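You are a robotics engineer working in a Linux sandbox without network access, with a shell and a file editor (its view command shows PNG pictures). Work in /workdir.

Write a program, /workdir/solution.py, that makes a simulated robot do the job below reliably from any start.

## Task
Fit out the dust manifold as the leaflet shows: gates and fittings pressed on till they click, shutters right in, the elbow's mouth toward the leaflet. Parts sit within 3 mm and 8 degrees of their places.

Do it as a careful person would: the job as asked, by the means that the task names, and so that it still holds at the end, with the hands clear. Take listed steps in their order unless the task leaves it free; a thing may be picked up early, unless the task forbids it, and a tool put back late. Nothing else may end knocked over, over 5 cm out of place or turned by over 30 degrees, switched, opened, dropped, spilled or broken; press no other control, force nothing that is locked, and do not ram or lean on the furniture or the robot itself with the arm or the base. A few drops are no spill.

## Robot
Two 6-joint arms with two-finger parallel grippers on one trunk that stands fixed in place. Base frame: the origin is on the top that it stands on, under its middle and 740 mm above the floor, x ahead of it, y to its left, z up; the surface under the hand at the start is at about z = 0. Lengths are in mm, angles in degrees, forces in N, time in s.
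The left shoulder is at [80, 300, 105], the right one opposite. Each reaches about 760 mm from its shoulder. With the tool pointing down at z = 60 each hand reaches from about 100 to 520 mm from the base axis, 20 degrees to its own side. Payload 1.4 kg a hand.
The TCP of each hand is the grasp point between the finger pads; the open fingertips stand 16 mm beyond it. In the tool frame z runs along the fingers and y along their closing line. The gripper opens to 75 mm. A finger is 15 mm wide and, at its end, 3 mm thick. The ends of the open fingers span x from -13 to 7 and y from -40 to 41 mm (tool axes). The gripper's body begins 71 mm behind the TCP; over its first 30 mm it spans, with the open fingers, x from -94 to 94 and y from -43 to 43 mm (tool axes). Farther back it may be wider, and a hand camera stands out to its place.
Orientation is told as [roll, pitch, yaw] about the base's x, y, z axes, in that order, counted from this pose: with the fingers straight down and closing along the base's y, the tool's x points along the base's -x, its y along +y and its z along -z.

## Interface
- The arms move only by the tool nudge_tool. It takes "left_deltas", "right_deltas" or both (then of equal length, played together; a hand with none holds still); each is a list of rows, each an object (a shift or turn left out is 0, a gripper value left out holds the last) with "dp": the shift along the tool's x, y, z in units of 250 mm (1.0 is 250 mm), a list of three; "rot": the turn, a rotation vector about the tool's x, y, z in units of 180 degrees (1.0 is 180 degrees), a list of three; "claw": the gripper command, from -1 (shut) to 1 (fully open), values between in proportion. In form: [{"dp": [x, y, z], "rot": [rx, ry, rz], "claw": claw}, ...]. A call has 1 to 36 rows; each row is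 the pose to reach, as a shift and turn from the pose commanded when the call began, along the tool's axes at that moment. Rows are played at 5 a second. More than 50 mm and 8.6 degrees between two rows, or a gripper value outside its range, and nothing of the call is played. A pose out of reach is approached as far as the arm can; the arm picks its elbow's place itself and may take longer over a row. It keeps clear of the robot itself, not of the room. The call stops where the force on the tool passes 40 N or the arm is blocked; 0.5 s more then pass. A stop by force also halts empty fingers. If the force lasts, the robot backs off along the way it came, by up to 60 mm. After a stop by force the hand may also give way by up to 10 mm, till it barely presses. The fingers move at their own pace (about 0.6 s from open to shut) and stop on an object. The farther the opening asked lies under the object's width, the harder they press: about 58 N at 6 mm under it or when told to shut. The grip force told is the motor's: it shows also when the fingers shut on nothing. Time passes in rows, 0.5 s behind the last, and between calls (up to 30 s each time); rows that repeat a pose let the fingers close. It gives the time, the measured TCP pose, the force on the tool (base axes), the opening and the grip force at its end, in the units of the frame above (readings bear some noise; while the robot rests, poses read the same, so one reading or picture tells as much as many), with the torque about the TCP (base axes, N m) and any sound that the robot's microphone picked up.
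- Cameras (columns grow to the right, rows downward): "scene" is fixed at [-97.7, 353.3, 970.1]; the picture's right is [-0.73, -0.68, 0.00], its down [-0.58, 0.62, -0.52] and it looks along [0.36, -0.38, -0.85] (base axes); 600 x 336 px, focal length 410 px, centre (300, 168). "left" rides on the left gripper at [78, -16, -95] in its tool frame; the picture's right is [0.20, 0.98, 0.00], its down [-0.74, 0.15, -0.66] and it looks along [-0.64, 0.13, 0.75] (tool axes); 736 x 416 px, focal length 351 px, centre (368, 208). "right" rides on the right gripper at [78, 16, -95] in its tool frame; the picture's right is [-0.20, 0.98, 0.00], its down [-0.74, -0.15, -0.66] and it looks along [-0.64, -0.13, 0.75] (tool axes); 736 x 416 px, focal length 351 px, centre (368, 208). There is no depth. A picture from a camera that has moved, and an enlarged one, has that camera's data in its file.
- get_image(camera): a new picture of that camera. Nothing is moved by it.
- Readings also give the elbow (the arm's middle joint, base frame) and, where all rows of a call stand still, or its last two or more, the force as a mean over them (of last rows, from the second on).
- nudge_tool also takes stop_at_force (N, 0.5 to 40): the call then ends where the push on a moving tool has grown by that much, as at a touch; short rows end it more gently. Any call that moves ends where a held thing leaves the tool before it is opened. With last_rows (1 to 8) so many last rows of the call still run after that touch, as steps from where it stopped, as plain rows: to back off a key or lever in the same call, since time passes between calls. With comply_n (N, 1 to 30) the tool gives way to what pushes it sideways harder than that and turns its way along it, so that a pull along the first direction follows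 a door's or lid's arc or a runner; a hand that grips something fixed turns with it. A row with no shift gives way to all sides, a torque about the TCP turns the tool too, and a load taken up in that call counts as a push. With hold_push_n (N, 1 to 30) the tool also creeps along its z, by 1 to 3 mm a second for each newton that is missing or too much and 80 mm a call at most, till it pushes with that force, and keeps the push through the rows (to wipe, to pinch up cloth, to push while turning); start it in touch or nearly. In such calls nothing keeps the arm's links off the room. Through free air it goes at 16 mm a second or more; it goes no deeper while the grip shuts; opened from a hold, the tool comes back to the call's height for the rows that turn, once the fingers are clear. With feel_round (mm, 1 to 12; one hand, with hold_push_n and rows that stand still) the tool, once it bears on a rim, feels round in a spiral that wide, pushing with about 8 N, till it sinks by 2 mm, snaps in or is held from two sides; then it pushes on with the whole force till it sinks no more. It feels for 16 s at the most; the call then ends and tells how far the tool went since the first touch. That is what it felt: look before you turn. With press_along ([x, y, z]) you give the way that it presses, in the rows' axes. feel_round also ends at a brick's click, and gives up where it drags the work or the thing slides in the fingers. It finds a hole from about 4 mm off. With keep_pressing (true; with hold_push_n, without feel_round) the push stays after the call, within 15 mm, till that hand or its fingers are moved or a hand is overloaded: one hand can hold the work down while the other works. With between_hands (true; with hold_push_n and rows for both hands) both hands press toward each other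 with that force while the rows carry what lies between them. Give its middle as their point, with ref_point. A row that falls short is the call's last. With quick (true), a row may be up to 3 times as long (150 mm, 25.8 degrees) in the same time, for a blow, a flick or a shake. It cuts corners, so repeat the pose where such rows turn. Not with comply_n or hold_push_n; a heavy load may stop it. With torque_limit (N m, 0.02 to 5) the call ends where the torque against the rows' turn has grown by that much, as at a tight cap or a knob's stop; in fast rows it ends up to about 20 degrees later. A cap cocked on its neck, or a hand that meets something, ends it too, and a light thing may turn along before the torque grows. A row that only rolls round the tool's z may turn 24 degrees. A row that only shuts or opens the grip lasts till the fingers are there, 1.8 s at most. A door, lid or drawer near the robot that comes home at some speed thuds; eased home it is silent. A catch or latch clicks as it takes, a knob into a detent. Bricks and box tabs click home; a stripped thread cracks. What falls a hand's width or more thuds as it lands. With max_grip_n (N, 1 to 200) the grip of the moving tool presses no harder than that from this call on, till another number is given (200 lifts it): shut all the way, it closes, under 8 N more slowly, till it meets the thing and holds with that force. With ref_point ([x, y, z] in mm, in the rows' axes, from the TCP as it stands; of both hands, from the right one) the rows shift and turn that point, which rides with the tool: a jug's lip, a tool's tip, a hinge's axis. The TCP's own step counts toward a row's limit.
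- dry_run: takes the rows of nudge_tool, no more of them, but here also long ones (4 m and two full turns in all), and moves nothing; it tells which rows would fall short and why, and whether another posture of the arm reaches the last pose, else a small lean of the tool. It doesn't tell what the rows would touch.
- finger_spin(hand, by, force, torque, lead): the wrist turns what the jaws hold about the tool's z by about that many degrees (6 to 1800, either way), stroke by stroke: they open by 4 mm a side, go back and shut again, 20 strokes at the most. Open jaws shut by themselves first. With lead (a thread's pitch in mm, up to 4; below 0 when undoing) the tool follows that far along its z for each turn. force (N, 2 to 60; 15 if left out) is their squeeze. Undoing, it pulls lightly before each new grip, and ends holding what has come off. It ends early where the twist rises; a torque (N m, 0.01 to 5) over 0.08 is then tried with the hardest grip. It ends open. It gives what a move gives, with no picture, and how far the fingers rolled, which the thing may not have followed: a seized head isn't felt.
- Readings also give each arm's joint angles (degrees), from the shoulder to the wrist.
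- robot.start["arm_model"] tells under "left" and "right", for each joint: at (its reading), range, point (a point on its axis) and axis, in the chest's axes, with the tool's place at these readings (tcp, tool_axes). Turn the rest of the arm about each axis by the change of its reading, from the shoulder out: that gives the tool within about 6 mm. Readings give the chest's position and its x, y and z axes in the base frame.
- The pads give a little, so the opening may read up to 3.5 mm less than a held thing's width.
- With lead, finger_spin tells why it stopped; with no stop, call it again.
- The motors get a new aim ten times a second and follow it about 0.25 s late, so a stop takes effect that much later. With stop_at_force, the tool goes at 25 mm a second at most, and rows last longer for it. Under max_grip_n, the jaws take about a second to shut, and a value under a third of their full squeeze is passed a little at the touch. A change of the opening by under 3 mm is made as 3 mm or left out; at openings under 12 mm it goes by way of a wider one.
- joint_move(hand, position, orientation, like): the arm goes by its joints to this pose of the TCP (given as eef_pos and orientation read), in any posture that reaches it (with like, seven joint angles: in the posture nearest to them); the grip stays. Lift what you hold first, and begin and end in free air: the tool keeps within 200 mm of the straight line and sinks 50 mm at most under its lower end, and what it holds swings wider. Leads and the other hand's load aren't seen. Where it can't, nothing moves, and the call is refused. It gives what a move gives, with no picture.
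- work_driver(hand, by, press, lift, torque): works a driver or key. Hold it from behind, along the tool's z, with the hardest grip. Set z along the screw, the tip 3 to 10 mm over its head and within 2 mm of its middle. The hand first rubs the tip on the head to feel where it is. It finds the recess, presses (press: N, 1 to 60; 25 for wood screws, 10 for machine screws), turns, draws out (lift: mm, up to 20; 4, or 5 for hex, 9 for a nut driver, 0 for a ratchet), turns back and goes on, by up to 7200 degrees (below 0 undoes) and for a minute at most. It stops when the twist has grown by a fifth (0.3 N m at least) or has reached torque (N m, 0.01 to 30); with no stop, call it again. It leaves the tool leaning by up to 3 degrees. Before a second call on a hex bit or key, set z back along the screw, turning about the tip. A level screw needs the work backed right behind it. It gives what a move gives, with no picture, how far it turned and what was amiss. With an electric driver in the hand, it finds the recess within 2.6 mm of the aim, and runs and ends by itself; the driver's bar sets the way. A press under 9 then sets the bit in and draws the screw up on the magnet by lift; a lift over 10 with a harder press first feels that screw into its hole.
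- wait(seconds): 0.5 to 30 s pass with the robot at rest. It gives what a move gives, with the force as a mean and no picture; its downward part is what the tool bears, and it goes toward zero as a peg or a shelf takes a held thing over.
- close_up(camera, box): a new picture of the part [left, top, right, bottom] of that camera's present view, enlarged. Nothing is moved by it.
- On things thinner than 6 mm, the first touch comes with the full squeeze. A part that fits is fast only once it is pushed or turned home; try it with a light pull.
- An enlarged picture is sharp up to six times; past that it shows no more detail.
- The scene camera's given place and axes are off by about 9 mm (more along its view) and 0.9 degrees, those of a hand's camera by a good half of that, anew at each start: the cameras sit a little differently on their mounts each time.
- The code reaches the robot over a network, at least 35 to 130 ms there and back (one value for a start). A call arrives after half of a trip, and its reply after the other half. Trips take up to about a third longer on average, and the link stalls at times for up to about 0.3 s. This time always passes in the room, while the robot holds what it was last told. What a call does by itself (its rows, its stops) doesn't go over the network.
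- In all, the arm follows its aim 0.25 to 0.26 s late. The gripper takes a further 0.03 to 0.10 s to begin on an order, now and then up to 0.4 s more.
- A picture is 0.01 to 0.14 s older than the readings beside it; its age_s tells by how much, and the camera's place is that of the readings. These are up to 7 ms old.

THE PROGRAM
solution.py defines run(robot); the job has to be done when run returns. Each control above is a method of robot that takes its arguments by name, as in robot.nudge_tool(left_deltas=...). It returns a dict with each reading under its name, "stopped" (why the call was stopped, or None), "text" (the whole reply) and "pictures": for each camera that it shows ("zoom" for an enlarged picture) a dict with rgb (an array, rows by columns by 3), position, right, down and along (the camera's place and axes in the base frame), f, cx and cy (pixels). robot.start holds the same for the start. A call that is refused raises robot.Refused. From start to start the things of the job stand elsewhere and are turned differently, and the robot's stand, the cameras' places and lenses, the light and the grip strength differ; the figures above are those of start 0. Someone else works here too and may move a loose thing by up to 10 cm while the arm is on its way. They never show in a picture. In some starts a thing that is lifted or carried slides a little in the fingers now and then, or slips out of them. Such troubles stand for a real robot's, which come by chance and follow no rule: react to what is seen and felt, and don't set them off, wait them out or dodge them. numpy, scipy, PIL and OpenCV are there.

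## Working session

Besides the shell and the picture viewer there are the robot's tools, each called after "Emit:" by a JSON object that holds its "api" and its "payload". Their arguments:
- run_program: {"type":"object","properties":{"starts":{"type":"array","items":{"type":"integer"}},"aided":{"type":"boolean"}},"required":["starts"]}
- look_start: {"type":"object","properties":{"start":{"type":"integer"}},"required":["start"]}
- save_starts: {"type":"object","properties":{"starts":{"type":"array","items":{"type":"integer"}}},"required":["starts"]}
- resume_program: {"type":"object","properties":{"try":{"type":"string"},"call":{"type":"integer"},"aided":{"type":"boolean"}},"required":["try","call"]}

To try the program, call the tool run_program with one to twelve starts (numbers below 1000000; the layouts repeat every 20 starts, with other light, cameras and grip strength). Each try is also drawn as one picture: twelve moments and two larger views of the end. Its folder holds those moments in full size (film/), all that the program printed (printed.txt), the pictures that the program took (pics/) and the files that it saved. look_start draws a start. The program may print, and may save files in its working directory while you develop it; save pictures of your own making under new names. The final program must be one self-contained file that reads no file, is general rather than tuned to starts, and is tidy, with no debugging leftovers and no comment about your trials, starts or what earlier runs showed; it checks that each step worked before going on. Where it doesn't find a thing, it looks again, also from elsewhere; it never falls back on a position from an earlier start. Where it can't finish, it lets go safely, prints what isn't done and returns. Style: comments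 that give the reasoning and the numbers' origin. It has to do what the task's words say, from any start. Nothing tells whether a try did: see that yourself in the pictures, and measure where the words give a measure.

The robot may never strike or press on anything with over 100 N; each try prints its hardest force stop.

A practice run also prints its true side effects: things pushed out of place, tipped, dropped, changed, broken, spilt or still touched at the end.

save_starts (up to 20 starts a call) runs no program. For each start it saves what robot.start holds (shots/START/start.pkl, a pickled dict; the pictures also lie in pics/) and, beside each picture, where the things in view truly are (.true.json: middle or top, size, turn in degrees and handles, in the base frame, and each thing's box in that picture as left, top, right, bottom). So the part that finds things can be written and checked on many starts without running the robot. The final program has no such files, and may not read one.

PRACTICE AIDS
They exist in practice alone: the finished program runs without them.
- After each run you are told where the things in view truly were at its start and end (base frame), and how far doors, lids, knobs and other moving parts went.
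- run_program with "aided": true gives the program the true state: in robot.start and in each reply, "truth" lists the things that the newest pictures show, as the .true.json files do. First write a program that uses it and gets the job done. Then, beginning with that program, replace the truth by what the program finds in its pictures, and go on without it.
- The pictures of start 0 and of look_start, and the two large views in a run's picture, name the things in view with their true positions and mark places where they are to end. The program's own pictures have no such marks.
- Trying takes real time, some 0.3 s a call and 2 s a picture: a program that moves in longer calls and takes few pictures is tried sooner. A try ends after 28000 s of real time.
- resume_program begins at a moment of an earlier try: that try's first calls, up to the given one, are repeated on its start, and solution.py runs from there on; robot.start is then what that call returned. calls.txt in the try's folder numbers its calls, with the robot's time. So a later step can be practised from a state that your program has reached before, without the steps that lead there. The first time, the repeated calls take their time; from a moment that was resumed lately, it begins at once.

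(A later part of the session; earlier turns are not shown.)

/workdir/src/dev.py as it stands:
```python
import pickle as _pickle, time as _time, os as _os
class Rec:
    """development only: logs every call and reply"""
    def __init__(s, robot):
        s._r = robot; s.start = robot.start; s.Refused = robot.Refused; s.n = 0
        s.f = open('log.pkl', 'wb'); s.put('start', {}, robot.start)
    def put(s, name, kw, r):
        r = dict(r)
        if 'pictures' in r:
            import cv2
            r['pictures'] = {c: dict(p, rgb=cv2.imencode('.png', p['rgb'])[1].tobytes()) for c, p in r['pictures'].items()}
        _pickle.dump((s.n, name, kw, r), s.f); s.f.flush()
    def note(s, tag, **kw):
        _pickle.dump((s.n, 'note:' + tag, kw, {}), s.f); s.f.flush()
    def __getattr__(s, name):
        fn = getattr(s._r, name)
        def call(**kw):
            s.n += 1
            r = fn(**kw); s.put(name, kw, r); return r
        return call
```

```bash
cd /workdir; cat s/85_work.py
```

```text
# ---------------------------------------------------------------------------------------------
# Taking parts, putting them down, and fitting them.

PUSHES = (12, 19, 25, 31, 36, 41)               # N; a push fit takes up to 25, and the joints' friction some 10 more
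SLIDES = (1.5, 3, 4.5)                          # N; a shutter runs lightly, and a harder push levers its gate off
# Between the pads a part can slide along the tool's x and z and turn about its y; little else.
GRIP_DOUBT = (2.5, 1, 2.5, 1.5, 3, 1.5)
GRIP_SHIFTS = lattice(range(-10, 11), 0, range(-5, 15))
GRIP_TURNS = shift(0, 0, 8) @ ry(np.arange(-24, 25, 2)) @ shift(0, 0, -8)
SEAT_DOUBT, SEAT_SHIFTS = (3, 3, 3, 0.3, 0.3, 1), lattice(*[np.arange(-9, 9.1, 1.2)] * 3)


class Worker(Planner):
    def __init__(self, arms, parts):
        super().__init__(arms, parts)
        self.collar = Mesh(collar_skin())

    def reach(self, arm, tool):
        q = joint_angles(arm.side, tool)
        if arm.margin(q) < 0 or not self.go(arm, q):
            raise Setback(f'the {arm.name} arm finds no way')

    def refind(self, arm, part, doubt):
        """Fit a loose part anew from close by. The arm may be a centimetre off there, and the part may have been moved."""
        view, mesh = arm.look(), part.kind.mesh
        steps = [between(part.pose, fit.pose, mesh.middle)[:3] for _, colour, fit in self.sight_parts(arm, view) if colour == part.colour]
        guesses = [part.pose] + [shift(*step) @ part.pose for step in steps if norm(step) < 25]
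        fits = [best_fit(view, mesh, guess, (doubt, doubt, doubt, 1.5, 1.5, doubt), (doubt / 2,) + FINE) for guess in guesses]
        fits.append(close_fit(view, mesh, part.pose, (3, 3, 3, 1.5, 1.5, 3), (), lattice(*[np.linspace(-2, 2, 21) * doubt] * 3)))
        fit = max(fits, key=lambda f: f.support)
        dbg(f'[{view.n}] refind {part}', between(part.pose, fit.pose, part.kind.mesh.middle), f'{fit.outline:.2f} {fit.score:.2f} {fit.count}', [round(f.support) for f in fits])
        show(view, 'refind', [(part.kind.mesh, fit.pose)])
        if fit.quality < POOR:
            part.forget()
            self.notice(arm, view)
            raise Setback(f'the {part} is not where it was')
        part.pose = fit.pose

    def pick(self, move):
        arm, part = move.arm, move.part
        self.go_home(self.other(arm))
        arm.set_opening(opening_for(move.width))
        self.reach(arm, part.pose @ move.grip @ shift(0, 0, -BACK))
        self.refind(arm, part, 8)
        arm.way_out = -BACK * arm.tool[:3, 2]
        arm.glide(part.pose @ move.grip @ shift(0, 0, -14), pace=5)
        self.refind(arm, part, 3)
        tool = part.pose @ move.grip
        arm.settle(tool, -12 * tool[:3, 2], 1.6, tries=3)
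        arm.part, arm.grip, arm.way_out = part, inv(arm.tool) @ part.pose, HOVER * UP
        arm.set_opening(0)
        dbg('  width', arm.opening, move.width, 'grip off', between(arm.grip, inv(move.grip), part.kind.mesh.middle))
        if not -5 < arm.opening - move.width < 3:
            self.let_go(arm, max(move.width, arm.opening))
            part.forget()
            raise Setback(f'the fingers missed the {part}')
        arm.grip = shift(0, -apply(arm.grip, apply(move.grip, (0, 0, 8)))[1], 0) @ arm.grip
        arm.glide(shift(0, 0, HOVER) @ arm.tool, learn=False)
        arm.way_out = None
        self.measure_grip(arm)

    def measure_grip(self, arm, view=None, others=()):
        """Find the held part's pose in the hand, for it may have slid. The fit is made in the tool's frame."""
        mesh, tool = arm.part.kind.mesh, arm.tool
        if arm.opening < EMPTY:
            raise Setback(f'the {arm.part} has slipped out of the fingers')
        view = copy.copy(view or arm.look(apply(tool @ arm.grip, mesh.middle), 60))
        view.pose = arm.mount
        fit = close_fit(view, mesh, arm.grip, GRIP_DOUBT, [(m, inv(tool) @ pose) for m, pose in others], GRIP_SHIFTS, GRIP_TURNS)
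        dbg(f'[{view.n}] in hand', between(arm.grip, fit.pose, mesh.middle), f'{fit.outline:.2f} {fit.score:.2f} {fit.count} {fit.support:.0f}', arm.opening)
        show(view, 'hand', [(mesh, tool @ fit.pose)] + list(others))
        if fit.quality < POOR:
            raise Setback(f'the {arm.part} cannot be made out in the hand')
        arm.grip = fit.pose

    def let_go(self, arm, width):
        arm.relax()
        arm.set_opening(opening_for(width))
        arm.part, arm.way_out = None, -BACK * arm.tool[:3, 2]
        self.withdraw(arm)

    def withdraw(self, arm):
        """Take the way out; where that leaves the arm's reach or meets something, go part of it and rise."""
        hand, solids = gripper_balls(arm.side, arm.opening), self.solids(arm, self.parts)
        least = min(self.gaps(arm, arm.q, hand, solids)[0], 3) - 1
        for share, rise in ((1, 0), (0.7, 0), (0.7, 20), (0.4, 0), (0.4, 30), (0, 40), (0, 20)):
            steps = np.outer((0.25, 0.5, 0.75, 1), share * arm.way_out + rise * UP)
            qs = joint_angles(arm.side, shift(*steps.T) @ arm.tool)
            if arm.margin(qs).min() > -1 and self.gaps(arm, qs, hand, solids).min() > least:
                arm.follow(list(qs), pace=15, learn=False)
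                break
        arm.way_out = None

    def put_down(self, arm, release, target):
        """Lower the held part by feel till the table takes it, for the table's height is known only to a centimetre."""
        part = arm.part
        self.reach(arm, shift(0, 0, HOVER) @ release @ inv(arm.grip))
        tool, arm.way_out = release @ inv(arm.grip), HOVER * UP
        arm.glide(shift(0, 0, 14) @ tool, pace=5)
        for height in (4, -3, -9, -15, -21):
            arm.glide(shift(0, 0, height) @ tool, pace=3, learn=False)
            if arm.tool[2, 3] - tool[2, 3] > height + 4.5:
                break
        dbg('  put down', height, between(tool, arm.tool), 'lag', arm.lag, arm.force)
        part.pose = shift(*(arm.tool - tool)[:3, 3]) @ target
        self.let_go(arm, arm.opening)
        self.refind(arm, part, 8)

    def set_aside(self, move):
        self.reach(move.arm, shift(0, 0, HOVER) @ move.release @ inv(move.arm.grip))
        self.measure_grip(move.arm)
        self.put_down(move.arm, move.release, move.target)

    def sight_joint(self, move, seat, spot):
        """Measure the held part and its seat in one picture of a spot in the seat's frame. Gives the seat's pose."""
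        arm, part, gate = move.arm, move.part, self.gate_at(move.port)
        mesh, host = (self.collar, port(move.port)) if part is gate else (gate.kind.mesh, gate.seat)
        inside = inv(self.manifold @ host) @ move.target
        view, host = arm.look(apply(seat, spot), 60), seat @ inv(inside)
        self.measure_grip(arm, view, [(mesh, host)])
        fit = close_fit(view, mesh, host, SEAT_DOUBT, [(part.kind.mesh, arm.tool @ arm.grip)], SEAT_SHIFTS)
        dbg(f'[{view.n}] host', between(host, fit.pose), f'{fit.outline:.2f} {fit.score:.2f} {fit.count}')
        show(view, 'joint', [(mesh, fit.pose), (part.kind.mesh, arm.tool @ arm.grip)])
        if fit.quality < POOR or norm(between(fit.pose @ inside, move.target)[:3]) > 16:
            raise Setback(f'the seat of the {part} cannot be made out')
        dbg('   part from seat', euler(inv(fit.pose @ inside) @ arm.tool @ arm.grip))
        return fit.pose @ inside

    def lead_in(self, move, out, depth, tip, enough):
        """Start the held part into its seat, by enough mm at least. Gives the seat's pose.

        In the part's frame, it comes from the side out, and its tip has to go in by depth.
        """
        arm, seat, spot = move.arm, move.target, np.add(tip, (depth + 8) * out)

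        def tool(short):
            return seat @ shift(*(short * out)) @ inv(arm.grip)

        def off():
            return between(np.eye(4), inv(seat) @ arm.tool @ arm.grip, tip)

        self.reach(arm, tool(depth + 20))
        seat = self.sight_joint(move, seat, spot)
        if self.room_for(arm, tool(0), move.width, (depth + 15) * seat[:3, :3] @ out, self.at_port(move.port)) < 0:
            raise Setback(f'the {move.part} has slid too far in the fingers')
        arm.glide(tool(depth + 10), pace=3)
        for _ in range(7):
            back = 12 * seat[:3, :3] @ out
            arm.settle(tool(depth + 4.5), back, 0.9, apply(arm.grip, tip))
            seat = self.sight_joint(move, seat, spot)
            if norm(np.cross(off()[:3], out)) < 1.6 and norm(off()[3:]) < 3.5:
                arm.way_out = (depth + 12) * unit(back)
                arm.run_up(tool(depth), back, beyond=14)
                dbg('  entered', off(), 'F', arm.force, 'lag', arm.lag)
                if off()[:3] @ out < depth - enough:
                    return seat
        raise Setback(f'the {move.part} does not go into its seat')

    def press_on(self, move):
        arm, part = move.arm, move.part
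        depth = GATE_BODY[0] if part.kind.name == 'gate' else GATE_TOP - GATE_BODY[1]
        seat = self.lead_in(move, UP, depth, (0, 0, 0), 5)
        for force in PUSHES:
            arm.press(seat @ inv(arm.grip), -force * UP)
            dbg('  pressed', force, euler(inv(seat) @ arm.tool @ arm.grip), 'F', arm.force, 'lag', arm.lag, arm.sounds)
            if 'snap' in arm.sounds:
                return
        raise Setback(f'the {part} did not click')

    def slide_in(self, move):
        """Push a shutter home in short stages, so that the push stays light where it jams."""
        arm = move.arm
        seat = self.lead_in(move, np.array([-1.0, 0, 0]), SHUTTER_WAY, (76, 0, 2), 8)
        for short in (30, 15, 0):
            for force in SLIDES:
                arm.press(seat @ shift(-short, 0, 0) @ inv(arm.grip), force * seat[:3, 0])
                dbg('  pushed', short, force, euler(inv(seat) @ arm.tool @ arm.grip), 'F', arm.force, 'lag', arm.lag, arm.sounds)
                lag = -(inv(seat) @ arm.tool @ arm.grip)[0, 3] - short
                if lag < 4:
                    break
            if short and lag > 8:
                raise Setback('a shutter jams')

    def carry_out(self, move):
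        arm, part = move.arm, move.part
        dbg(f'== {move.part} {move.arm.name} lean {move.part.kind.lean[move.choice % len(move.part.kind.grip)]} width {move.width} to', move.port, euler(move.target))
        self.pick(move)
        if move.port is None:
            return self.set_aside(move)
        arm.sounds = ''
        try:
            self.slide_in(move) if part.kind.name == 'shutter' else self.press_on(move)
            part.move, part.seat = move, self.seat_for(part, move.port)
            self.let_go(arm, move.width)
        finally:
            # What pops has been pulled off. It is taken up and pressed on anew, and that seats what is under it too.
            clicked = [other for other in self.at_port(move.port) if other.kind.name != 'shutter']
            if 'pop' in arm.sounds and clicked:
                self.unseat(clicked[-1])

    def unseat(self, part):
        print(f'The {part} has come off.')
        part.pose, part.seat = self.pose_of(part), None

    def review(self, shutter):
        """Look down on a shutter in its gate. Tells by how many mm it is short of right in."""
        gate, seat = self.gate_at(shutter.port), self.pose_of(shutter)
        handle, there = apply(seat, (12, 0, 12)), self.at_port(shutter.port)
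        eye = handle + (-90, 0, 190)
        arm = self.visit(handle, [gate, shutter], lambda eyes: 1 - norm(eyes - eye) / 400, (170, 330), 85, 45)
        if arm is None:
            raise Setback('no way is found to look at the shutters')
        view = arm.look(handle + (10, 0, 0), 62)
        others = [(part.kind.mesh, self.pose_of(part)) for part in there if part is not gate]
        host = close_fit(view, gate.kind.mesh, self.pose_of(gate), SEAT_DOUBT, others, SEAT_SHIFTS)
        seat, others = host.pose @ SHUTTER_IN, [(gate.kind.mesh, host.pose)]
        fit = close_fit(view, shutter.kind.mesh, seat, (3, 0.5, 0.3, 0.3, 0.3, 0.7), others, np.outer(np.arange(-45, 1), seat[:3, 0]))
        dbg(f'[{view.n}] review', shutter.port, between(self.pose_of(gate), host.pose), f'{host.quality:.2f}', euler(inv(seat) @ fit.pose), f'{fit.quality:.2f}')
        show(view, 'review', [(gate.kind.mesh, host.pose), (shutter.kind.mesh, fit.pose)])
        if min(host.quality, fit.quality) < POOR:
            raise Setback(f'the shutter in the {gate} cannot be made out')
        return -(inv(seat) @ fit.pose)[0, 3]

    def push_home(self, shutter, short):
        """Push a shutter in with the shut fingers, held as for gripping it but behind its handle."""
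        arm, seat = shutter.move.arm, self.pose_of(shutter)
        behind, touching = (seat @ shift(-back, 0, 0) @ shutter.move.grip for back in (short + 28, 14))
        self.go_home(self.other(arm))
        arm.set_opening(SHUT)
        self.reach(arm, shift(0, 0, 25) @ behind)
        arm.way_out = -25 * seat[:3, 0] + 15 * UP
        arm.glide(behind, pace=5)
        arm.press(touching, SLIDES[1] * seat[:3, 0])
        arm.relax()
        self.withdraw(arm)

    def recover(self, arm):
        """Get an arm free, empty and under exact command, wherever a setback left it."""
        if arm.aim is None:
            outward = unit((arm.tool[:3, 3] - (60, 300 * arm.side, 0)) * (1, 1, 0))
            arm.shove(25 * UP + 8 * outward if arm.way_out is None else arm.way_out)
            arm.way_out = None
        elif arm.way_out is not None:
            arm.relax()
            self.withdraw(arm)
        if arm.adrift and not arm.anchor(arm.q) and arm.aim is None:
            raise Setback(f'the {arm.name} arm is stuck')
        part = arm.part
        if part is not None and arm.opening < EMPTY:
            part.pose, arm.part = arm.tool @ arm.grip, None
            part.forget()
        elif part is not None:
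            place = self.parking_place(arm)
            self.put_down(arm, place, place)
```

```bash
cd /workdir; cat s/50_arm.py
```

```text
# ---------------------------------------------------------------------------------------------
# Driving one arm. Its joints are soft and sticky, and its readings are off by some degrees.

class Setback(Exception):
    """A step didn't come off; the job is taken up again from what can be seen."""


class Hopeless(Exception):
    """The job cannot go on."""


STIFFNESS = np.radians([80, 80, 80, 10, 10, 10]) * 1000     # N mm per degree, from pressing on the table
GIVE = np.array([0.35, 0.06, 0.05, 0.07, 0.1, 0.1])         # how much of a joint's lag hides in its gears
LEAST_RUN = np.array([0.4, 0.7, 0.9, 0.9, 0.9, 0.9])        # degrees; about two jumps of a sticking joint
SHUT = 2.0                                                  # empty fingers hide least of the picture like this
EMPTY = 6.0                                                 # fingers shut further than this hold nothing
LEVER = np.array([7.5, 7.5, 6.0, 4.2, 2.9, 1.0])            # mm at the fingertips per degree, roughly


class Arm:
    """Joint angles q are the true ones: the readings, corrected by the offsets that the cameras find."""

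    def __init__(self, robot, name):
        self.robot, self.name, self.side = robot, name, 1 if name == 'left' else -1
        self.offset = np.zeros(6)
        self.friction = np.array([0.45, 1.45, 1.1, 0.9, 0.85, 0.8])     # degrees by which a moving joint lags
        self.sag = np.array([0, -0.3, -0.1, 0, 0, 0])                   # and by which it hangs off its command
        self.aim, self.adrift = None, True                              # the commanded angles; whether they're only guessed
        self.part = self.grip = None                                    # what it holds, and its pose in the tool
        self.way_out = None                                             # a shift that frees it from a seat
        self.sounds = ''
        self.note(robot.start)
        picture = robot.start['pictures'][name]
        axes = np.c_[picture['right'], picture['down'], picture['along']]
        camera = shift(*picture['position']) @ twist(np.r_[0, 0, 0, rotvec(axes)], np.zeros(3))
        self.mount, self.lens = inv(self.tool) @ camera, View(picture, camera)

    def note(self, reply):
        # The joints are read to a tenth of a degree; the tool's pose is finer in place, and is blended in.
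        a, side = reply[self.name + '_joint angles'], self.side
        read = np.array([-side * a[0], a[1], a[3], a[4], side * (a[5] - 90), side * a[6]])
        roll, pitch, yaw = reply[self.name + '_orientation']
        tool, noise = shift(*reply[self.name + '_eef_pos']) @ rz(yaw) @ ry(pitch) @ rx(roll) @ DOWN, np.repeat([3, 1.3], 3)
        J = jacobian(side, read, tool[:3, 3]) / noise[:, None]
        read += np.linalg.solve(J.T @ J + np.eye(6), J.T @ (between(tool_pose(side, read), tool) / noise))
        self.lag = np.zeros(6) if self.aim is None else self.aim - read
        self.bare = read - GIVE * np.r_[np.clip(self.lag[0], -0.6, 0.6), self.lag[1:]]
        self.opening, self.force = reply[self.name + '_grip_width'], np.array(reply[self.name + '_wrist_force'])
        self.sounds += str(reply.get('heard', ''))

    @property
    def q(self):
        return self.bare + self.offset

    @property
    def tool(self):
        return tool_pose(self.side, self.q)

    def margin(self, q):
        """How many degrees the tightest joint has left; negative out of range or out of reach."""
        read = q - self.offset
        lift, bend, pitch = np.moveaxis(np.radians(np.cumsum(read[..., 1:4], axis=-1)), -1, 0)
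        # The wrist has to stay ahead of the shoulder's upright axis; 8 mm count as a degree.
        ahead = (20 + 264 * np.sin(lift) + 245 * np.sin(bend) - 60 * np.cos(bend) + 74 * np.sin(pitch) - 70) / 8
        return np.nan_to_num(np.minimum(np.minimum(read - LOWEST, HIGHEST - read).min(-1), ahead), nan=-99)

    def anchor(self, q):
        """Go by joint_move. Rows count from the commanded pose, and only this call makes that pose known."""
        aim = np.clip(q - self.offset, LOWEST + 1.5, HIGHEST - 1.5)
        T, side = tool_pose(self.side, aim), self.side
        angles = Rotation.from_matrix((T @ DOWN)[:3, :3]).as_euler('xyz', degrees=True)
        like = np.array([-side * aim[0], aim[1], 0, aim[2], aim[3], 90 + side * aim[4], side * aim[5]])
        try:
            reply = self.robot.joint_move(hand=self.name, position=T[:3, 3].tolist(), orientation=angles.tolist(), like=like.tolist())
        except self.robot.Refused:
            return False
        self.aim, self.adrift = None if reply['stopped'] else aim, bool(reply['stopped'])
        self.note(reply)
        return not self.adrift

    def shove(self, step):
        """Shift the hand by this vector from wherever it is commanded to be."""
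        count = int(norm(step) / 15) + 1
        rows = [{'dp': (step @ self.tool[:3, :3] / 250 * k / count).tolist()} for k in range(1, count + 1)]
        self.aim, self.adrift = None, True
        self.note(self.robot.nudge_tool(**{self.name + '_deltas': rows + rows[-1:]}))

    def wake(self, q):
        """Rise from the starting pose, go to q, and find the camera's mount against two backgrounds."""
        mounts = [self.find_mount()]
        for _ in range(3):
            self.shove(35 * UP)
            if self.anchor(q):
                break
        else:
            raise Hopeless(f'the {self.name} arm does not get to its waiting place')
        self.mount = max(mounts + [self.find_mount()], key=lambda found: found[1])[0]
        self.set_opening(SHUT)

    def play(self, aims, opening=None, **options):
        """Send commanded joint angles as rows."""
        aims = np.clip(aims, LOWEST + 0.5, HIGHEST - 0.5)
        while len(aims):
            steps = inv(tool_pose(self.side, self.aim)) @ tool_pose(self.side, aims[:36])
            # Near half a turn a rotation vector flips over, so each call stays well short of that.
            count = max(1, np.argmax(np.r_[norm(rotvec(steps)), 999] > 120))
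            rows = [{'dp': (T[:3, 3] / 250).tolist(), 'rot': (rotvec(T) / 180).tolist()} for T in steps[:count]]
            if opening is not None:
                rows = [dict(row, claw=float(np.clip(opening / 37.5 - 1, -1, 1))) for row in rows]
            reply = self.robot.nudge_tool(**{self.name + '_deltas': rows}, **options)
            trouble = reply['stopped'] or next((key for key in reply if 'out of reach' in key), None)
            self.aim, aims = None if trouble else aims[count - 1], aims[count:]
            self.adrift |= bool(trouble)
            self.note(reply)
            if trouble and 'now the measured one' in trouble:
                self.aim = self.bare
            if trouble and (self.aim is None or len(aims) or 'blocked' not in trouble):
                raise Setback(f'the {self.name} arm was stopped: {trouble}')

    def set_opening(self, opening):
        self.play([self.aim] * 5, opening)

    def leads(self, path, pace):
        """Commands for going through these joint angles, each joint led by as much as friction holds it back."""
        aims, way = [], np.zeros(6)
        for start, end in zip([self.q] + list(path[:-1]), path):
            way = np.where(np.abs(end - start) * LEVER > 0.15, np.sign(end - start), way)
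            # The shoulder's friction grows with its load, that is with the reach.
            reach = norm(links(self.side, end)[3][:2, 3] - (60, 300 * self.side))
            lead = self.sag + way * self.friction * (1, reach / 400, 1, 1, 1, 1) - self.offset
            aims += [np.where(way != 0, q + lead, self.aim) for q in spaced(self.side, start, end, pace, pace / 4.3)[1:]]
        return aims, way

    def sweep(self, aims, pace=48):
        """Send the commands in rows of at most pace mm, and let the arm come to rest."""
        rows = [row for start, end in zip([self.aim] + aims[:-1], aims) for row in spaced(self.side, start, end, pace, 8.4)[1:]]
        self.play(rows + rows[-1:] * 2)

    def follow(self, path, pace=30, learn=True):
        before, (aims, way) = self.q, self.leads(path, pace)
        self.sweep(aims)
        if learn:
            # A joint that was sent a fair way shows by its miss how much lead it needs in this posture.
            miss = np.clip(path[-1] - self.q, -1, 1) * ((path[-1] - before) * way > 0.6 * LEAST_RUN)
            self.sag = np.clip(self.sag + 0.55 * miss, -1.5, 1.5)
            self.friction = np.clip(self.friction + 0.22 * miss * way, 0.2, 2.6)

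    def press(self, T, force, pace=6):
        """Go to T and lead the command so far beyond it that the fingertips would push with this force there."""
        path = self.line(T, pace)
        aims = self.leads(path, pace + 3)[0]
        torque = np.degrees(jacobian(self.side, path[-1], apply(T, (0, 0, 8)))[:3].T @ force)
        self.sweep(aims + [aims[-1] + torque / STIFFNESS], pace=pace + 6)

    def relax(self):
        """Take the command back to where the arm is, so that it neither pushes nor jumps when the fingers open."""
        self.sweep([self.bare], pace=15)

    def line(self, T, step=12):
        """Joint angles along the straight way to the tool pose T."""
        start = self.tool
        change = between(start, T)
        count = int(max(norm(change[:3]) / step, norm(change[3:]) / 4)) + 1
        path = joint_angles(self.side, np.array([twist(change * k / count, start[:3, 3]) @ start for k in range(1, count + 1)]))
        if self.margin(path).min() < -1:
            raise Setback(f'the {self.name} arm cannot reach along a straight line')
        return path

    def glide(self, T, pace=12, learn=True):
        self.follow(self.line(T, pace), pace + 5, learn)

    def run_up(self, T, back, beyond=0):
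        """Come slowly at T from so far back (a vector), and go on by so many mm.

        A joint that only inches sticks and then jumps, but one that has had a run ends within a
        tenth of a degree or two. So each joint is given a run, though the way is then not quite straight.
        """
        onward = np.linspace(0, beyond, int(beyond / 2) + 1)
        start, *path = joint_angles(self.side, shift(*np.r_[[back], -np.outer(onward, unit(back))].T) @ T)
        if self.margin(np.array([start] + path)).min() < -1:
            raise Setback(f'the {self.name} arm cannot reach along a straight line')
        way = np.sign(path[0] - start + 0.2 * np.sign(self.lag))
        start = path[0] - way * np.maximum(np.abs(path[0] - start), LEAST_RUN)
        self.follow([start], learn=False)
        self.follow(list(np.linspace(start, path[0], 8)[1:]) + path[1:], learn=not beyond)

    def settle(self, T, back, tolerance, point=(0, 0, 8), tries=4):
        """Run up to T till a point on the tool is within so many mm of its place, or twice that along the way."""
        for _ in range(tries):
            self.run_up(T, back)
            miss = between(self.tool, T, point)[:3]
            dbg('   run', between(self.tool, T, point), 'lag', self.lag)
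            if norm(miss - 0.5 * (miss @ unit(back)) * unit(back)) < tolerance:
                break

    def look(self, at=None, reach=0):
        """A new picture; with a point and a reach (mm) round it, an enlarged one of that much."""
        camera = self.tool @ self.mount
        if at is None:
            picture = self.robot.get_image(camera=self.name)['pictures'][self.name]
        else:
            c = apply(inv(camera), at)
            half = np.minimum(self.lens.f * reach / max(c[2], 50) * np.array([1.5, 0.85]), self.lens.size / 2)
            centre = np.clip(self.lens.pixels(c), half, self.lens.size - half)
            corners = np.round(np.r_[centre - half, centre + half]).astype(int).tolist()
            picture = self.robot.close_up(camera=self.name, box=corners)['pictures']['zoom']
        view = View(picture, camera)
        view.blank(gripper_skins(self.side, self.opening), self.tool)
        return view

    def lens_now(self):
        """A view without a new picture, to tell which pixels the gripper and its load leave free."""
        self.lens.pose, self.lens.blind[:] = self.mount, 0
        load = [] if self.part is None else [moved(self.grip, self.part.kind.mesh.skin)]
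        self.lens.blank(gripper_skins(self.side, self.opening) + load, np.eye(4))
        return self.lens

    def find_mount(self):
        """The camera sits up to a centimetre off its given place; the open fingers show where it is."""
        view = View(self.robot.get_image(camera=self.name)['pictures'][self.name], self.mount)
        mesh, pose = Mesh(*finger_skins(self.side, self.opening), piece=1.6), np.eye(4)
        prior, eye = np.diag([8.0, 8, 8, 0.35, 0.35, 0.35]) ** 2, self.mount[:3, 3]
        for spread in (7, 6, 5, 4, 3, 3, 2, 2, 1.5, 1, 1, 0.7, 0.5, 0.4):
            edges = Edges(view, mesh, pose, most=900)
            offset, weight, width = edges.match(pose, spread, darker=True)
            use = edges.outline & (edges.at[:, 2] > -55)
            J = edges.rates(pose, eye)
            weighted = J.T * (use * weight / width ** 2 / 3)
            pull = np.linalg.solve(prior, between(pose, np.eye(4), eye))
            pose = twist(np.linalg.solve(weighted @ J + np.linalg.inv(prior), weighted @ offset + pull), eye) @ pose
        return inv(pose) @ self.mount, weight[use].mean()


def spaced(side, start, end, mm, degrees=7.0):
    """Joint angles evenly from start to end, so close that the tool goes at most so far between two."""
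    count = 1
    while True:
        path = np.linspace(start, end, count + 1)
        T = tool_pose(side, path)
        steps = inv(T[:-1]) @ T[1:]
        excess = max(norm(steps[:, :3, 3]).max() / mm, norm(rotvec(steps)).max() / degrees)
        if excess <= 1:
            return path
        count = max(count + 1, int(count * excess))


class Calibration:
    """Finds both arms' joint offsets and the manifold's place from all the pictures that showed it.

    The manifold is screwed to the level table, so each picture of it measures the camera's pose.
    """

    def __init__(self, arms):
        self.arms, self.mounts, self.sightings = arms, [arm.mount for arm in arms], []
        self.values = np.zeros(21)          # each arm: six offsets and its camera's tilt; the manifold: x, y, yaw
        self.doubt = np.r_[[2.5, 2, 2, 3, 3, 3, 0.25, 0.25, 0.25] * 2, 1e4, 1e4, 1e3]

    @property
    def manifold(self):
        return shift(self.values[18], self.values[19], 0) @ rz(self.values[20])

    def count(self, arm):
        return sum(self.arms[s[0]] is arm for s in self.sightings)

    def add(self, arm, fit):
        if not self.sightings:
            self.values[18:] = fit.pose[0, 3], fit.pose[1, 3], heading(fit.pose[:3, 0])
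        noise = 3 * np.linalg.inv(fit.firmness + 1e-3 * np.eye(6))
        self.sightings.append((self.arms.index(arm), arm.bare, inv(fit.view.pose) @ fit.pose, noise))
        for softness in (1e4, 200, 25, 25):
            self.improve(softness)
        for k, each in enumerate(self.arms):
            each.offset, each.mount = self.values[9 * k:9 * k + 6].copy(), self.mount(k)

    def mount(self, k):
        return twist(np.r_[0, 0, 0, self.values[9 * k + 6:9 * k + 9]], np.zeros(3)) @ self.mounts[k]

    def improve(self, softness):
        A, b = np.diag(self.doubt ** -2), -self.values / self.doubt ** 2
        for k, bare, seen, noise in self.sightings:
            side, q = self.arms[k].side, bare + self.values[9 * k:9 * k + 6]
            tool = tool_pose(side, q)
            pose = tool @ self.mount(k) @ seen
            point, miss = apply(pose, (0, 0, DECK)), between(pose, self.manifold, (0, 0, DECK))
            J = np.zeros((6, 21))
            J[:, 9 * k:9 * k + 6] = by_joint = jacobian(side, q, point)
            J[:, 9 * k + 6:9 * k + 9] = np.r_[np.radians(np.cross(tool[:3, :3].T, point - tool[:3, 3])).T, tool[:3, :3]]
            J[[0, 1, 5], [18, 19, 20]] = -1
            # Play and flex leave about a tenth of a degree in each joint; sightings far off count for less.
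            weight = np.linalg.inv(noise + 0.1 ** 2 * by_joint @ by_joint.T)
            weight /= 1 + miss @ weight @ miss / softness
            A, b = A + J.T @ weight @ J, b + J.T @ weight @ miss
        self.values += np.linalg.solve(A, b)
```

```bash
cd /workdir; cat s/80_plan.py s/90_run.py d/full.py d/dev.py
```

```text
# ---------------------------------------------------------------------------------------------
# Planning the grips. Few parts lie so that one arm can take them straight to their place: most are
# first put down nearer, turned or stood up, and gripped anew, by either arm.

BACK, HOVER = 55.0, 32.0        # mm from which the fingers come at a part, and a part comes at its place
SHUTTER_IN = shift(-49.5, 0, SLOT - 2)          # a shutter's seat in its gate, as the leaflet's top view has it
SHUTTER_WAY = 56.5                              # from its tip at the slot's mouth to its seat


class Move:
    """One grip: the arm takes the part with it to the target, which is a port's seat or a pose on the table."""

    def __init__(self, part, arm, choice, target, upright, port_colour, cost):
        self.part, self.arm, self.choice, self.target, self.port, self.cost = part, arm, choice, target, port_colour, cost
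        i = choice % len(part.kind.grip)
        self.grip, self.width = part.kind.grip[i], part.kind.width[i]
        self.release = target @ part.kind.tipped[i] if upright else target


class Planner(Scout):
    def gate_at(self, colour):
        return next(part for part in self.parts if part.kind.name == 'gate' and part.colour == colour)

    def seat_for(self, part, colour):
        """Where a part belongs at this port, in the manifold's frame."""
        gate = port(colour) @ shift(0, 0, RING - GATE_BODY[0])
        if part.kind.name == 'gate':
            return gate
        return self.gate_at(colour).seat @ SHUTTER_IN if part.kind.name == 'shutter' else gate @ shift(0, 0, GATE_BODY[1])

    def goals(self, part):
        taken = [other.port for other in self.parts if other.kind is part.kind]
        turns = range(-90, 91, 15) if part.kind.is_round else [0]
        return [(colour, self.manifold @ self.seat_for(part, colour) @ rz(a)) for colour in part.ports if colour not in taken
                for a in turns]

    def free_places(self, part, count=450):
        """Places on the open table in front of the manifold, drawn at random and turned at random."""
        x, y, yaw = self.random.uniform((-330, -400, -180), (-115, 480, 180), (6 * count, 3)).T
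        places = self.manifold @ shift(x, y, 0) @ rz(yaw)
        room = clearance(self.fixed_ground() + self.part_solids([part]), np.c_[places[:, :3, 3] + (0, 0, 15), np.full(len(x), 45)])
        return places[(room > 22) & (places[:, 0, 3] > 150)][:count]

    def strain(self, arm, tools):
        """A cost for each tool pose: small in an easy posture, growing near the joints' stops, infinite beyond."""
        q = joint_angles(arm.side, tools)
        margin = arm.margin(q)
        twisted = np.maximum(np.abs(q[..., 4]) - 35, 0) / 30 + np.maximum(np.abs(q[..., 5]) - 85, 0) / 40
        stretched = np.maximum(52 - q[..., 2], 0) / 14
        return np.where(margin > 3, 2.5 / np.maximum(margin - 1, 2) + twisted ** 2 + stretched ** 2, np.inf)

    def grip_costs(self, poses, grips, allowed, leaving):
        """For each pose, arm and grip, the cost of the worst posture at the grip and at the ends of its straight ways."""
        costs = np.full((len(poses), 2, len(grips)), np.inf)
        for k, (arm, allowed) in enumerate(zip(self.arms, np.broadcast_to(allowed, (2, len(grips))))):
            tools = poses[:, None] @ grips[allowed]
            cost = self.strain(arm, tools)
            i, j = np.nonzero(np.isfinite(cost))
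            for end in (tools[i, j] @ shift(0, 0, -BACK), shift(*leaving) @ tools[i, j]):
                cost[i, j] = np.maximum(cost[i, j], self.strain(arm, end))
            costs[:, k, allowed] = cost + 1
        return costs.reshape(len(poses), 2 * len(grips))

    def room_for(self, arm, tool, width, leaving, without):
        """The least clearance while the open hand comes at a grip, and while it takes the part away."""
        tools = np.r_[tool @ shift(0, 0, -np.array([0, 12, 30, BACK])), shift(*np.outer(leaving, (0.5, 1))) @ tool]
        return self.gaps(arm, joint_angles(arm.side, tools), gripper_balls(arm.side, opening_for(width)),
                         self.solids(arm, without, parked=True), floor=-60).min()

    def parking_place(self, arm):
        """A free place where the arm can put its load down again as it lay, however it has slid in the fingers."""
        part, grip = arm.part, inv(arm.grip)
        places = self.free_places(part) @ part.kind.rests[part.kind.rest_of(part.pose)]
        costs = self.grip_costs(places, grip[None], True, HOVER * UP)[:, self.arms.index(arm)]
        costs += norm(places[:, :3, 3] - arm.tool[:3, 3]) / 300
        for i in np.argsort(costs)[:30]:
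            if np.isfinite(costs[i]) and self.room_for(arm, places[i] @ grip, arm.opening, HOVER * UP, [part]) > 8:
                return places[i]
        raise Setback(f'no place is found to put the {part} down')

    def plan(self, part):
        """The first move of the cheapest series of up to four grips that takes a part to its place, or None."""
        kind, goals, rest = part.kind, self.goals(part), part.kind.rest_of(part.pose)
        count, up = len(kind.grip), HOVER * UP
        out = -(SHUTTER_WAY + 15) * self.manifold[:3, 0] if kind.name == 'shutter' else up
        # The nodes are where it lies, places to put it down upright or as it lies, and its seats.
        groups = [(part.pose[None], kind.grip, kind.over_table[rest], up),
                  (self.free_places(part) @ kind.rests[0], kind.tipped @ kind.grip, kind.over_table[0], up),
                  (self.free_places(part)[:999 * rest] @ kind.rests[rest], kind.grip, kind.over_table[rest], up),
                  (np.array([pose for _, pose in goals]), kind.grip, kind.fits, out)]
        poses, costs = np.concatenate([g[0] for g in groups]), np.concatenate([self.grip_costs(*g) for g in groups])
        group = np.repeat(np.arange(4), [len(g[0]) for g in groups])
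        upright, seats = (group == 1) | ((group == 0) & (rest == 0)), np.flatnonzero(group == 3)
        no_taking = np.where((upright[:, None] & np.tile(kind.sideways, 2)) | (group == 3)[:, None], np.inf, 3 * np.tile(kind.scraping, 2))
        costs[seats] += np.tile((kind.lean - 24) / 20, 2) ** 2          # with this lean the camera sees the joint best
        for failed in part.failed:
            costs[0, failed] += 3
        checked = set()
        for _ in range(600):
            # onward[n][node, grip]: the cost from putting the part there with that grip, with n more grips to come.
            taking, onward = costs + no_taking, [np.where((group == 3)[:, None], costs, np.inf)]
            for _ in range(3):
                further = (taking + onward[-1].min(0)).min(1, keepdims=True)
                further[0] = np.inf
                onward.append(costs + further)
            totals = [(taking[0] + each.min(0)).min() for each in onward]
            if not np.isfinite(min(totals)):
                return None
            node, series = 0, []
            for each in onward[int(np.argmin(totals))::-1]:
                grip = int(np.argmin(taking[node] + each.min(0)))
                series += [(node, grip), (int(np.argmin(each[:, grip])), grip)]
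                node = series[-1][0]
            colour = goals[node - seats[0]][0]
            # Clearance is slow to reckon, so it is added only to the grips that come up as the best.
            fresh = [step for step in series if step not in checked]
            if not fresh:
                node, grip = series[1]
                return Move(part, self.arms[grip // count], grip, poses[node], group[node] == 1,
                            colour if group[node] == 3 else None, min(totals))
            for node, grip in fresh:
                checked.add((node, grip))
                _, grips, _, leaving = groups[group[node]]
                without = [part] + self.at_port(colour) * int(group[node] == 3)
                room = self.room_for(self.arms[grip // count], poses[node] @ grips[grip % count], kind.width[grip % count], leaving, without)
                costs[node, grip] += np.inf if room < 2.5 else max(0, (5 if group[node] == 3 else 12) - room) / 5
                if room < 2.5:
                    break
        return None


def make_stages(kinds):
    """The leaflet's steps, in their order: the gates, the shutters, and the fittings on the gates."""
    fittings = ('elbow', 'black'), ('reducer', 'grey'), ('cuff', 'orange'), ('cap', 'white')
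    return [[Part(kinds['gate'], colour, [colour]) for colour in PORTS],
            [Part(kinds['shutter'], 'steel', PORTS) for _ in PORTS],
            [Part(kinds[name], colour, [where]) for (name, colour), where in zip(fittings, PORTS)]]


# ---------------------------------------------------------------------------------------------
# The job.

MOST_STEPS, MOST_SETBACKS = 80, 25      # it takes some 25 steps; the rest is room for setbacks
RIGHT_IN = 1.5                          # mm that a shutter may seem short: half of what the task allows


def advance(worker, todo):
    """Take one step toward fitting these parts: find what is missing, or make the cheapest move."""
    missing = [part for part in worker.loose() if part.pose is None]
    if missing:
        worker.search(missing)
    known = [part for part in todo if part.pose is not None]
    for part in known:
        if not part.facing_known:
            worker.inspect(part)
    move = min(filter(None, map(worker.plan, known)), key=lambda move: move.cost, default=None)
    if move is None:
        for part in known:
            part.forget()
        raise Setback('no way is found to take the ' + ' or the '.join(map(str, todo)))
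    try:
        worker.carry_out(move)
    except Setback:
        move.part.failed.append(move.choice)
        raise


def work(worker, stages, unchecked):
    """Do the stages in their order. unchecked lists the shutters to look at before the last stage, and again after it."""
    setbacks = 0
    for _ in range(MOST_STEPS):
        try:
            for arm in worker.arms:
                worker.recover(arm)
            checkpoint(worker, 'step')
            gates, shutters, fittings = ([part for part in stage if not part.fitted] for stage in stages)
            if gates or shutters or (fittings and len(unchecked) <= len(PORTS)):
                advance(worker, gates or shutters or fittings)
            elif unchecked:
                shutter = next(part for part in stages[1] if part.port == unchecked[0])
                short = worker.review(shutter)
                worker.push_home(shutter, short) if short > RIGHT_IN else unchecked.pop(0)
            else:
                return
        except Setback as setback:
            print(f'[{worker.arms[0].robot.n}] Setback: {setback}.')
            dbg('SETBACK', setback)
            setbacks += 1
            if setbacks > MOST_SETBACKS:
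                return


def run(robot):
    global _robot
    _robot = robot = Rec(robot); t0 = _time.time()
    if 'BLOB' in globals():
        W, stages = resumed(robot, BLOB); named(W)
    else:
        arms = [Arm(robot, n) for n in ('left', 'right')]
        for a in arms: a.wake(home(a))
        stages = make_stages(make_kinds())
        W = Worker(arms, sum(stages, [])); named(W)
        W.calibrate(); robot.note('search')
    global MOST_STEPS
    MOST_STEPS = globals().get('MOVES', 60)
    work(W, stages, list(PORTS * 2))
    for a in W.arms: W.go_home(a)
    print('done', [str(p) for p in W.parts if not p.fitted], robot.n, robot.t, round(_time.time() - t0), round(_time.process_time()))
import pickle as _pickle, time as _time
np.set_printoptions(precision=2, suppress=True, linewidth=170)
class Rec:
    def __init__(s, robot):
        s._r = robot; s.start = robot.start; s.Refused = robot.Refused; s.n = 0; s.truth = robot.start.get('truth'); s.t = 0
        s.f = open('log.pkl', 'wb'); s.put('start', {}, robot.start)
    def put(s, name, kw, r):
        r = dict(r); r.pop('text', None) if name != 'dry_run' and not r.get('stopped') else None
        if 'pictures' in r:
            r['pictures'] = {c: dict(p, rgb=cv2.imencode('.png', p['rgb'])[1].tobytes()) for c, p in r['pictures'].items()}
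        _pickle.dump((s.n, name, kw, r), s.f); s.f.flush()
    def note(s, tag, **kw):
        _pickle.dump((s.n, 'note:' + tag, kw, {}), s.f); s.f.flush()
    def __getattr__(s, name):
        fn = getattr(s._r, name)
        def call(**kw):
            s.n += 1
            r = fn(**kw); s.put(name, kw, r)
            s.truth = r.get('truth', s.truth); s.t = r.get('time_s', s.t)
            for k, v in r.items():
                if ('heard' in k and v != 'snap') or ('out of reach' in k and s.n > 8 and name != 'dry_run') or (k == 'stopped' and v): print(f'  [{s.n}] {k}: {v}')
            return r
        return call
_dbg = open('debug.txt', 'w')
def dbg(*a): print(*a, file=_dbg, flush=True)
def euler(T): return np.r_[T[:3, 3], Rotation.from_matrix(T[:3, :3]).as_euler('xyz', degrees=True)]
_look = Arm.look
def _look2(self, at=None, reach=0):
    v = _look(self, at, reach); v.n = self.robot.n
    self.robot.note('look', arm=self.name, camera=v.pose, tool=self.tool, opening=self.opening, bare=self.bare, offset=self.offset, grip=self.grip, part=str(self.part))
    return v
Arm.look = _look2
_add = Calibration.add
def _add2(self, arm, fit):
    before = between(fit.pose, self.manifold, (0, 0, DECK)) if self.sightings else 0
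    _add(self, arm, fit)
    P = arm.tool @ arm.mount @ inv(fit.view.pose) @ fit.pose
    dbg(f'[{arm.robot.n}] sight {arm.name} {fit.score:.2f} q', np.round(arm.q), 'miss', before, '->', between(P, self.manifold, (0, 0, DECK)))
    arm.robot.note('calib', values=self.values.copy(), mounts=self.mounts, manifold=self.manifold)
Calibration.add = _add2
_play = Arm.play
def _play2(self, aims, opening=None, **o):
    q0 = self.bare
    try: _play(self, aims, opening, **o)
    finally:
        self.robot.note('play', arm=self.name, aim=np.array(aims[-1]), lag=self.lag, bare=self.bare, q0=q0, rows=len(aims), force=self.force)
        if np.abs(self.lag).max() > 3 and self.part is None: dbg(f'  [{self.robot.n}] big lag', self.lag, 'at', self.aim)
Arm.play = _play2
def state_of(S):
    return dict(n=S.arms[0].robot.n, values=S.calibration.values.copy(), mounts=S.calibration.mounts, sightings=list(S.calibration.sightings), leaflet=S.leaflet,
                arms=[{k: _pickle.loads(_pickle.dumps(v)) for k, v in vars(a).items() if k not in ('robot', 'part', 'lens')} | dict(held=a.part and S.parts.index(a.part), f=a.lens.f) for a in S.arms],
                parts=[{k: v for k, v in vars(p).items() if k not in ('kind', 'move')} | dict(move=p.move and dict(vars(p.move), part=None, arm=S.arms.index(p.move.arm))) for p in S.parts], random=S.random.bit_generator.state)
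def checkpoint(S, tag):
    dbg(f'[{S.arms[0].robot.n}] checkpoint', tag)
    S.arms[0].robot.note('checkpoint', label=tag, state=state_of(S))
def show(view, tag, items):
    _robot.note('show', view=view.n, label=tag, poses=[(getattr(m, 'name', None), P) for m, P in items], camera=view.pose)
def named(W):
    for p in W.parts: p.kind.mesh.name = p.kind.name
    W.collar.name, W.mesh.name = 'collar', 'manifold'
def resumed(robot, blob):
    import base64, zlib
    st = _pickle.loads(zlib.decompress(base64.b64decode(blob))); robot.n = st['n']; arms = []
    stages = make_stages(make_kinds()); parts = sum(stages, [])
    for s in st['arms']:
        a = Arm.__new__(Arm); vars(a).update(s); a.robot = robot; a.part = None if s['held'] is None else parts[s['held']]
        a.lens = View(dict(f=s['f'], cx=368, cy=208, rgb=np.zeros((416, 736, 3), np.uint8)), np.eye(4)); arms.append(a)
    W = Worker(arms, parts)
    for p, s in zip(parts, st['parts']):
        vars(p).update(s)
        if p.move: m = Move.__new__(Move); vars(m).update(p.move, part=p, arm=arms[p.move['arm']]); p.move = m
    W.calibration.values, W.calibration.mounts, W.calibration.sightings, W.leaflet = st['values'], st['mounts'], st['sightings'], st['leaflet']
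    W.random.bit_generator.state = st['random']
    vars(W).update(st.get('extra', {}))
    return W, stages
```

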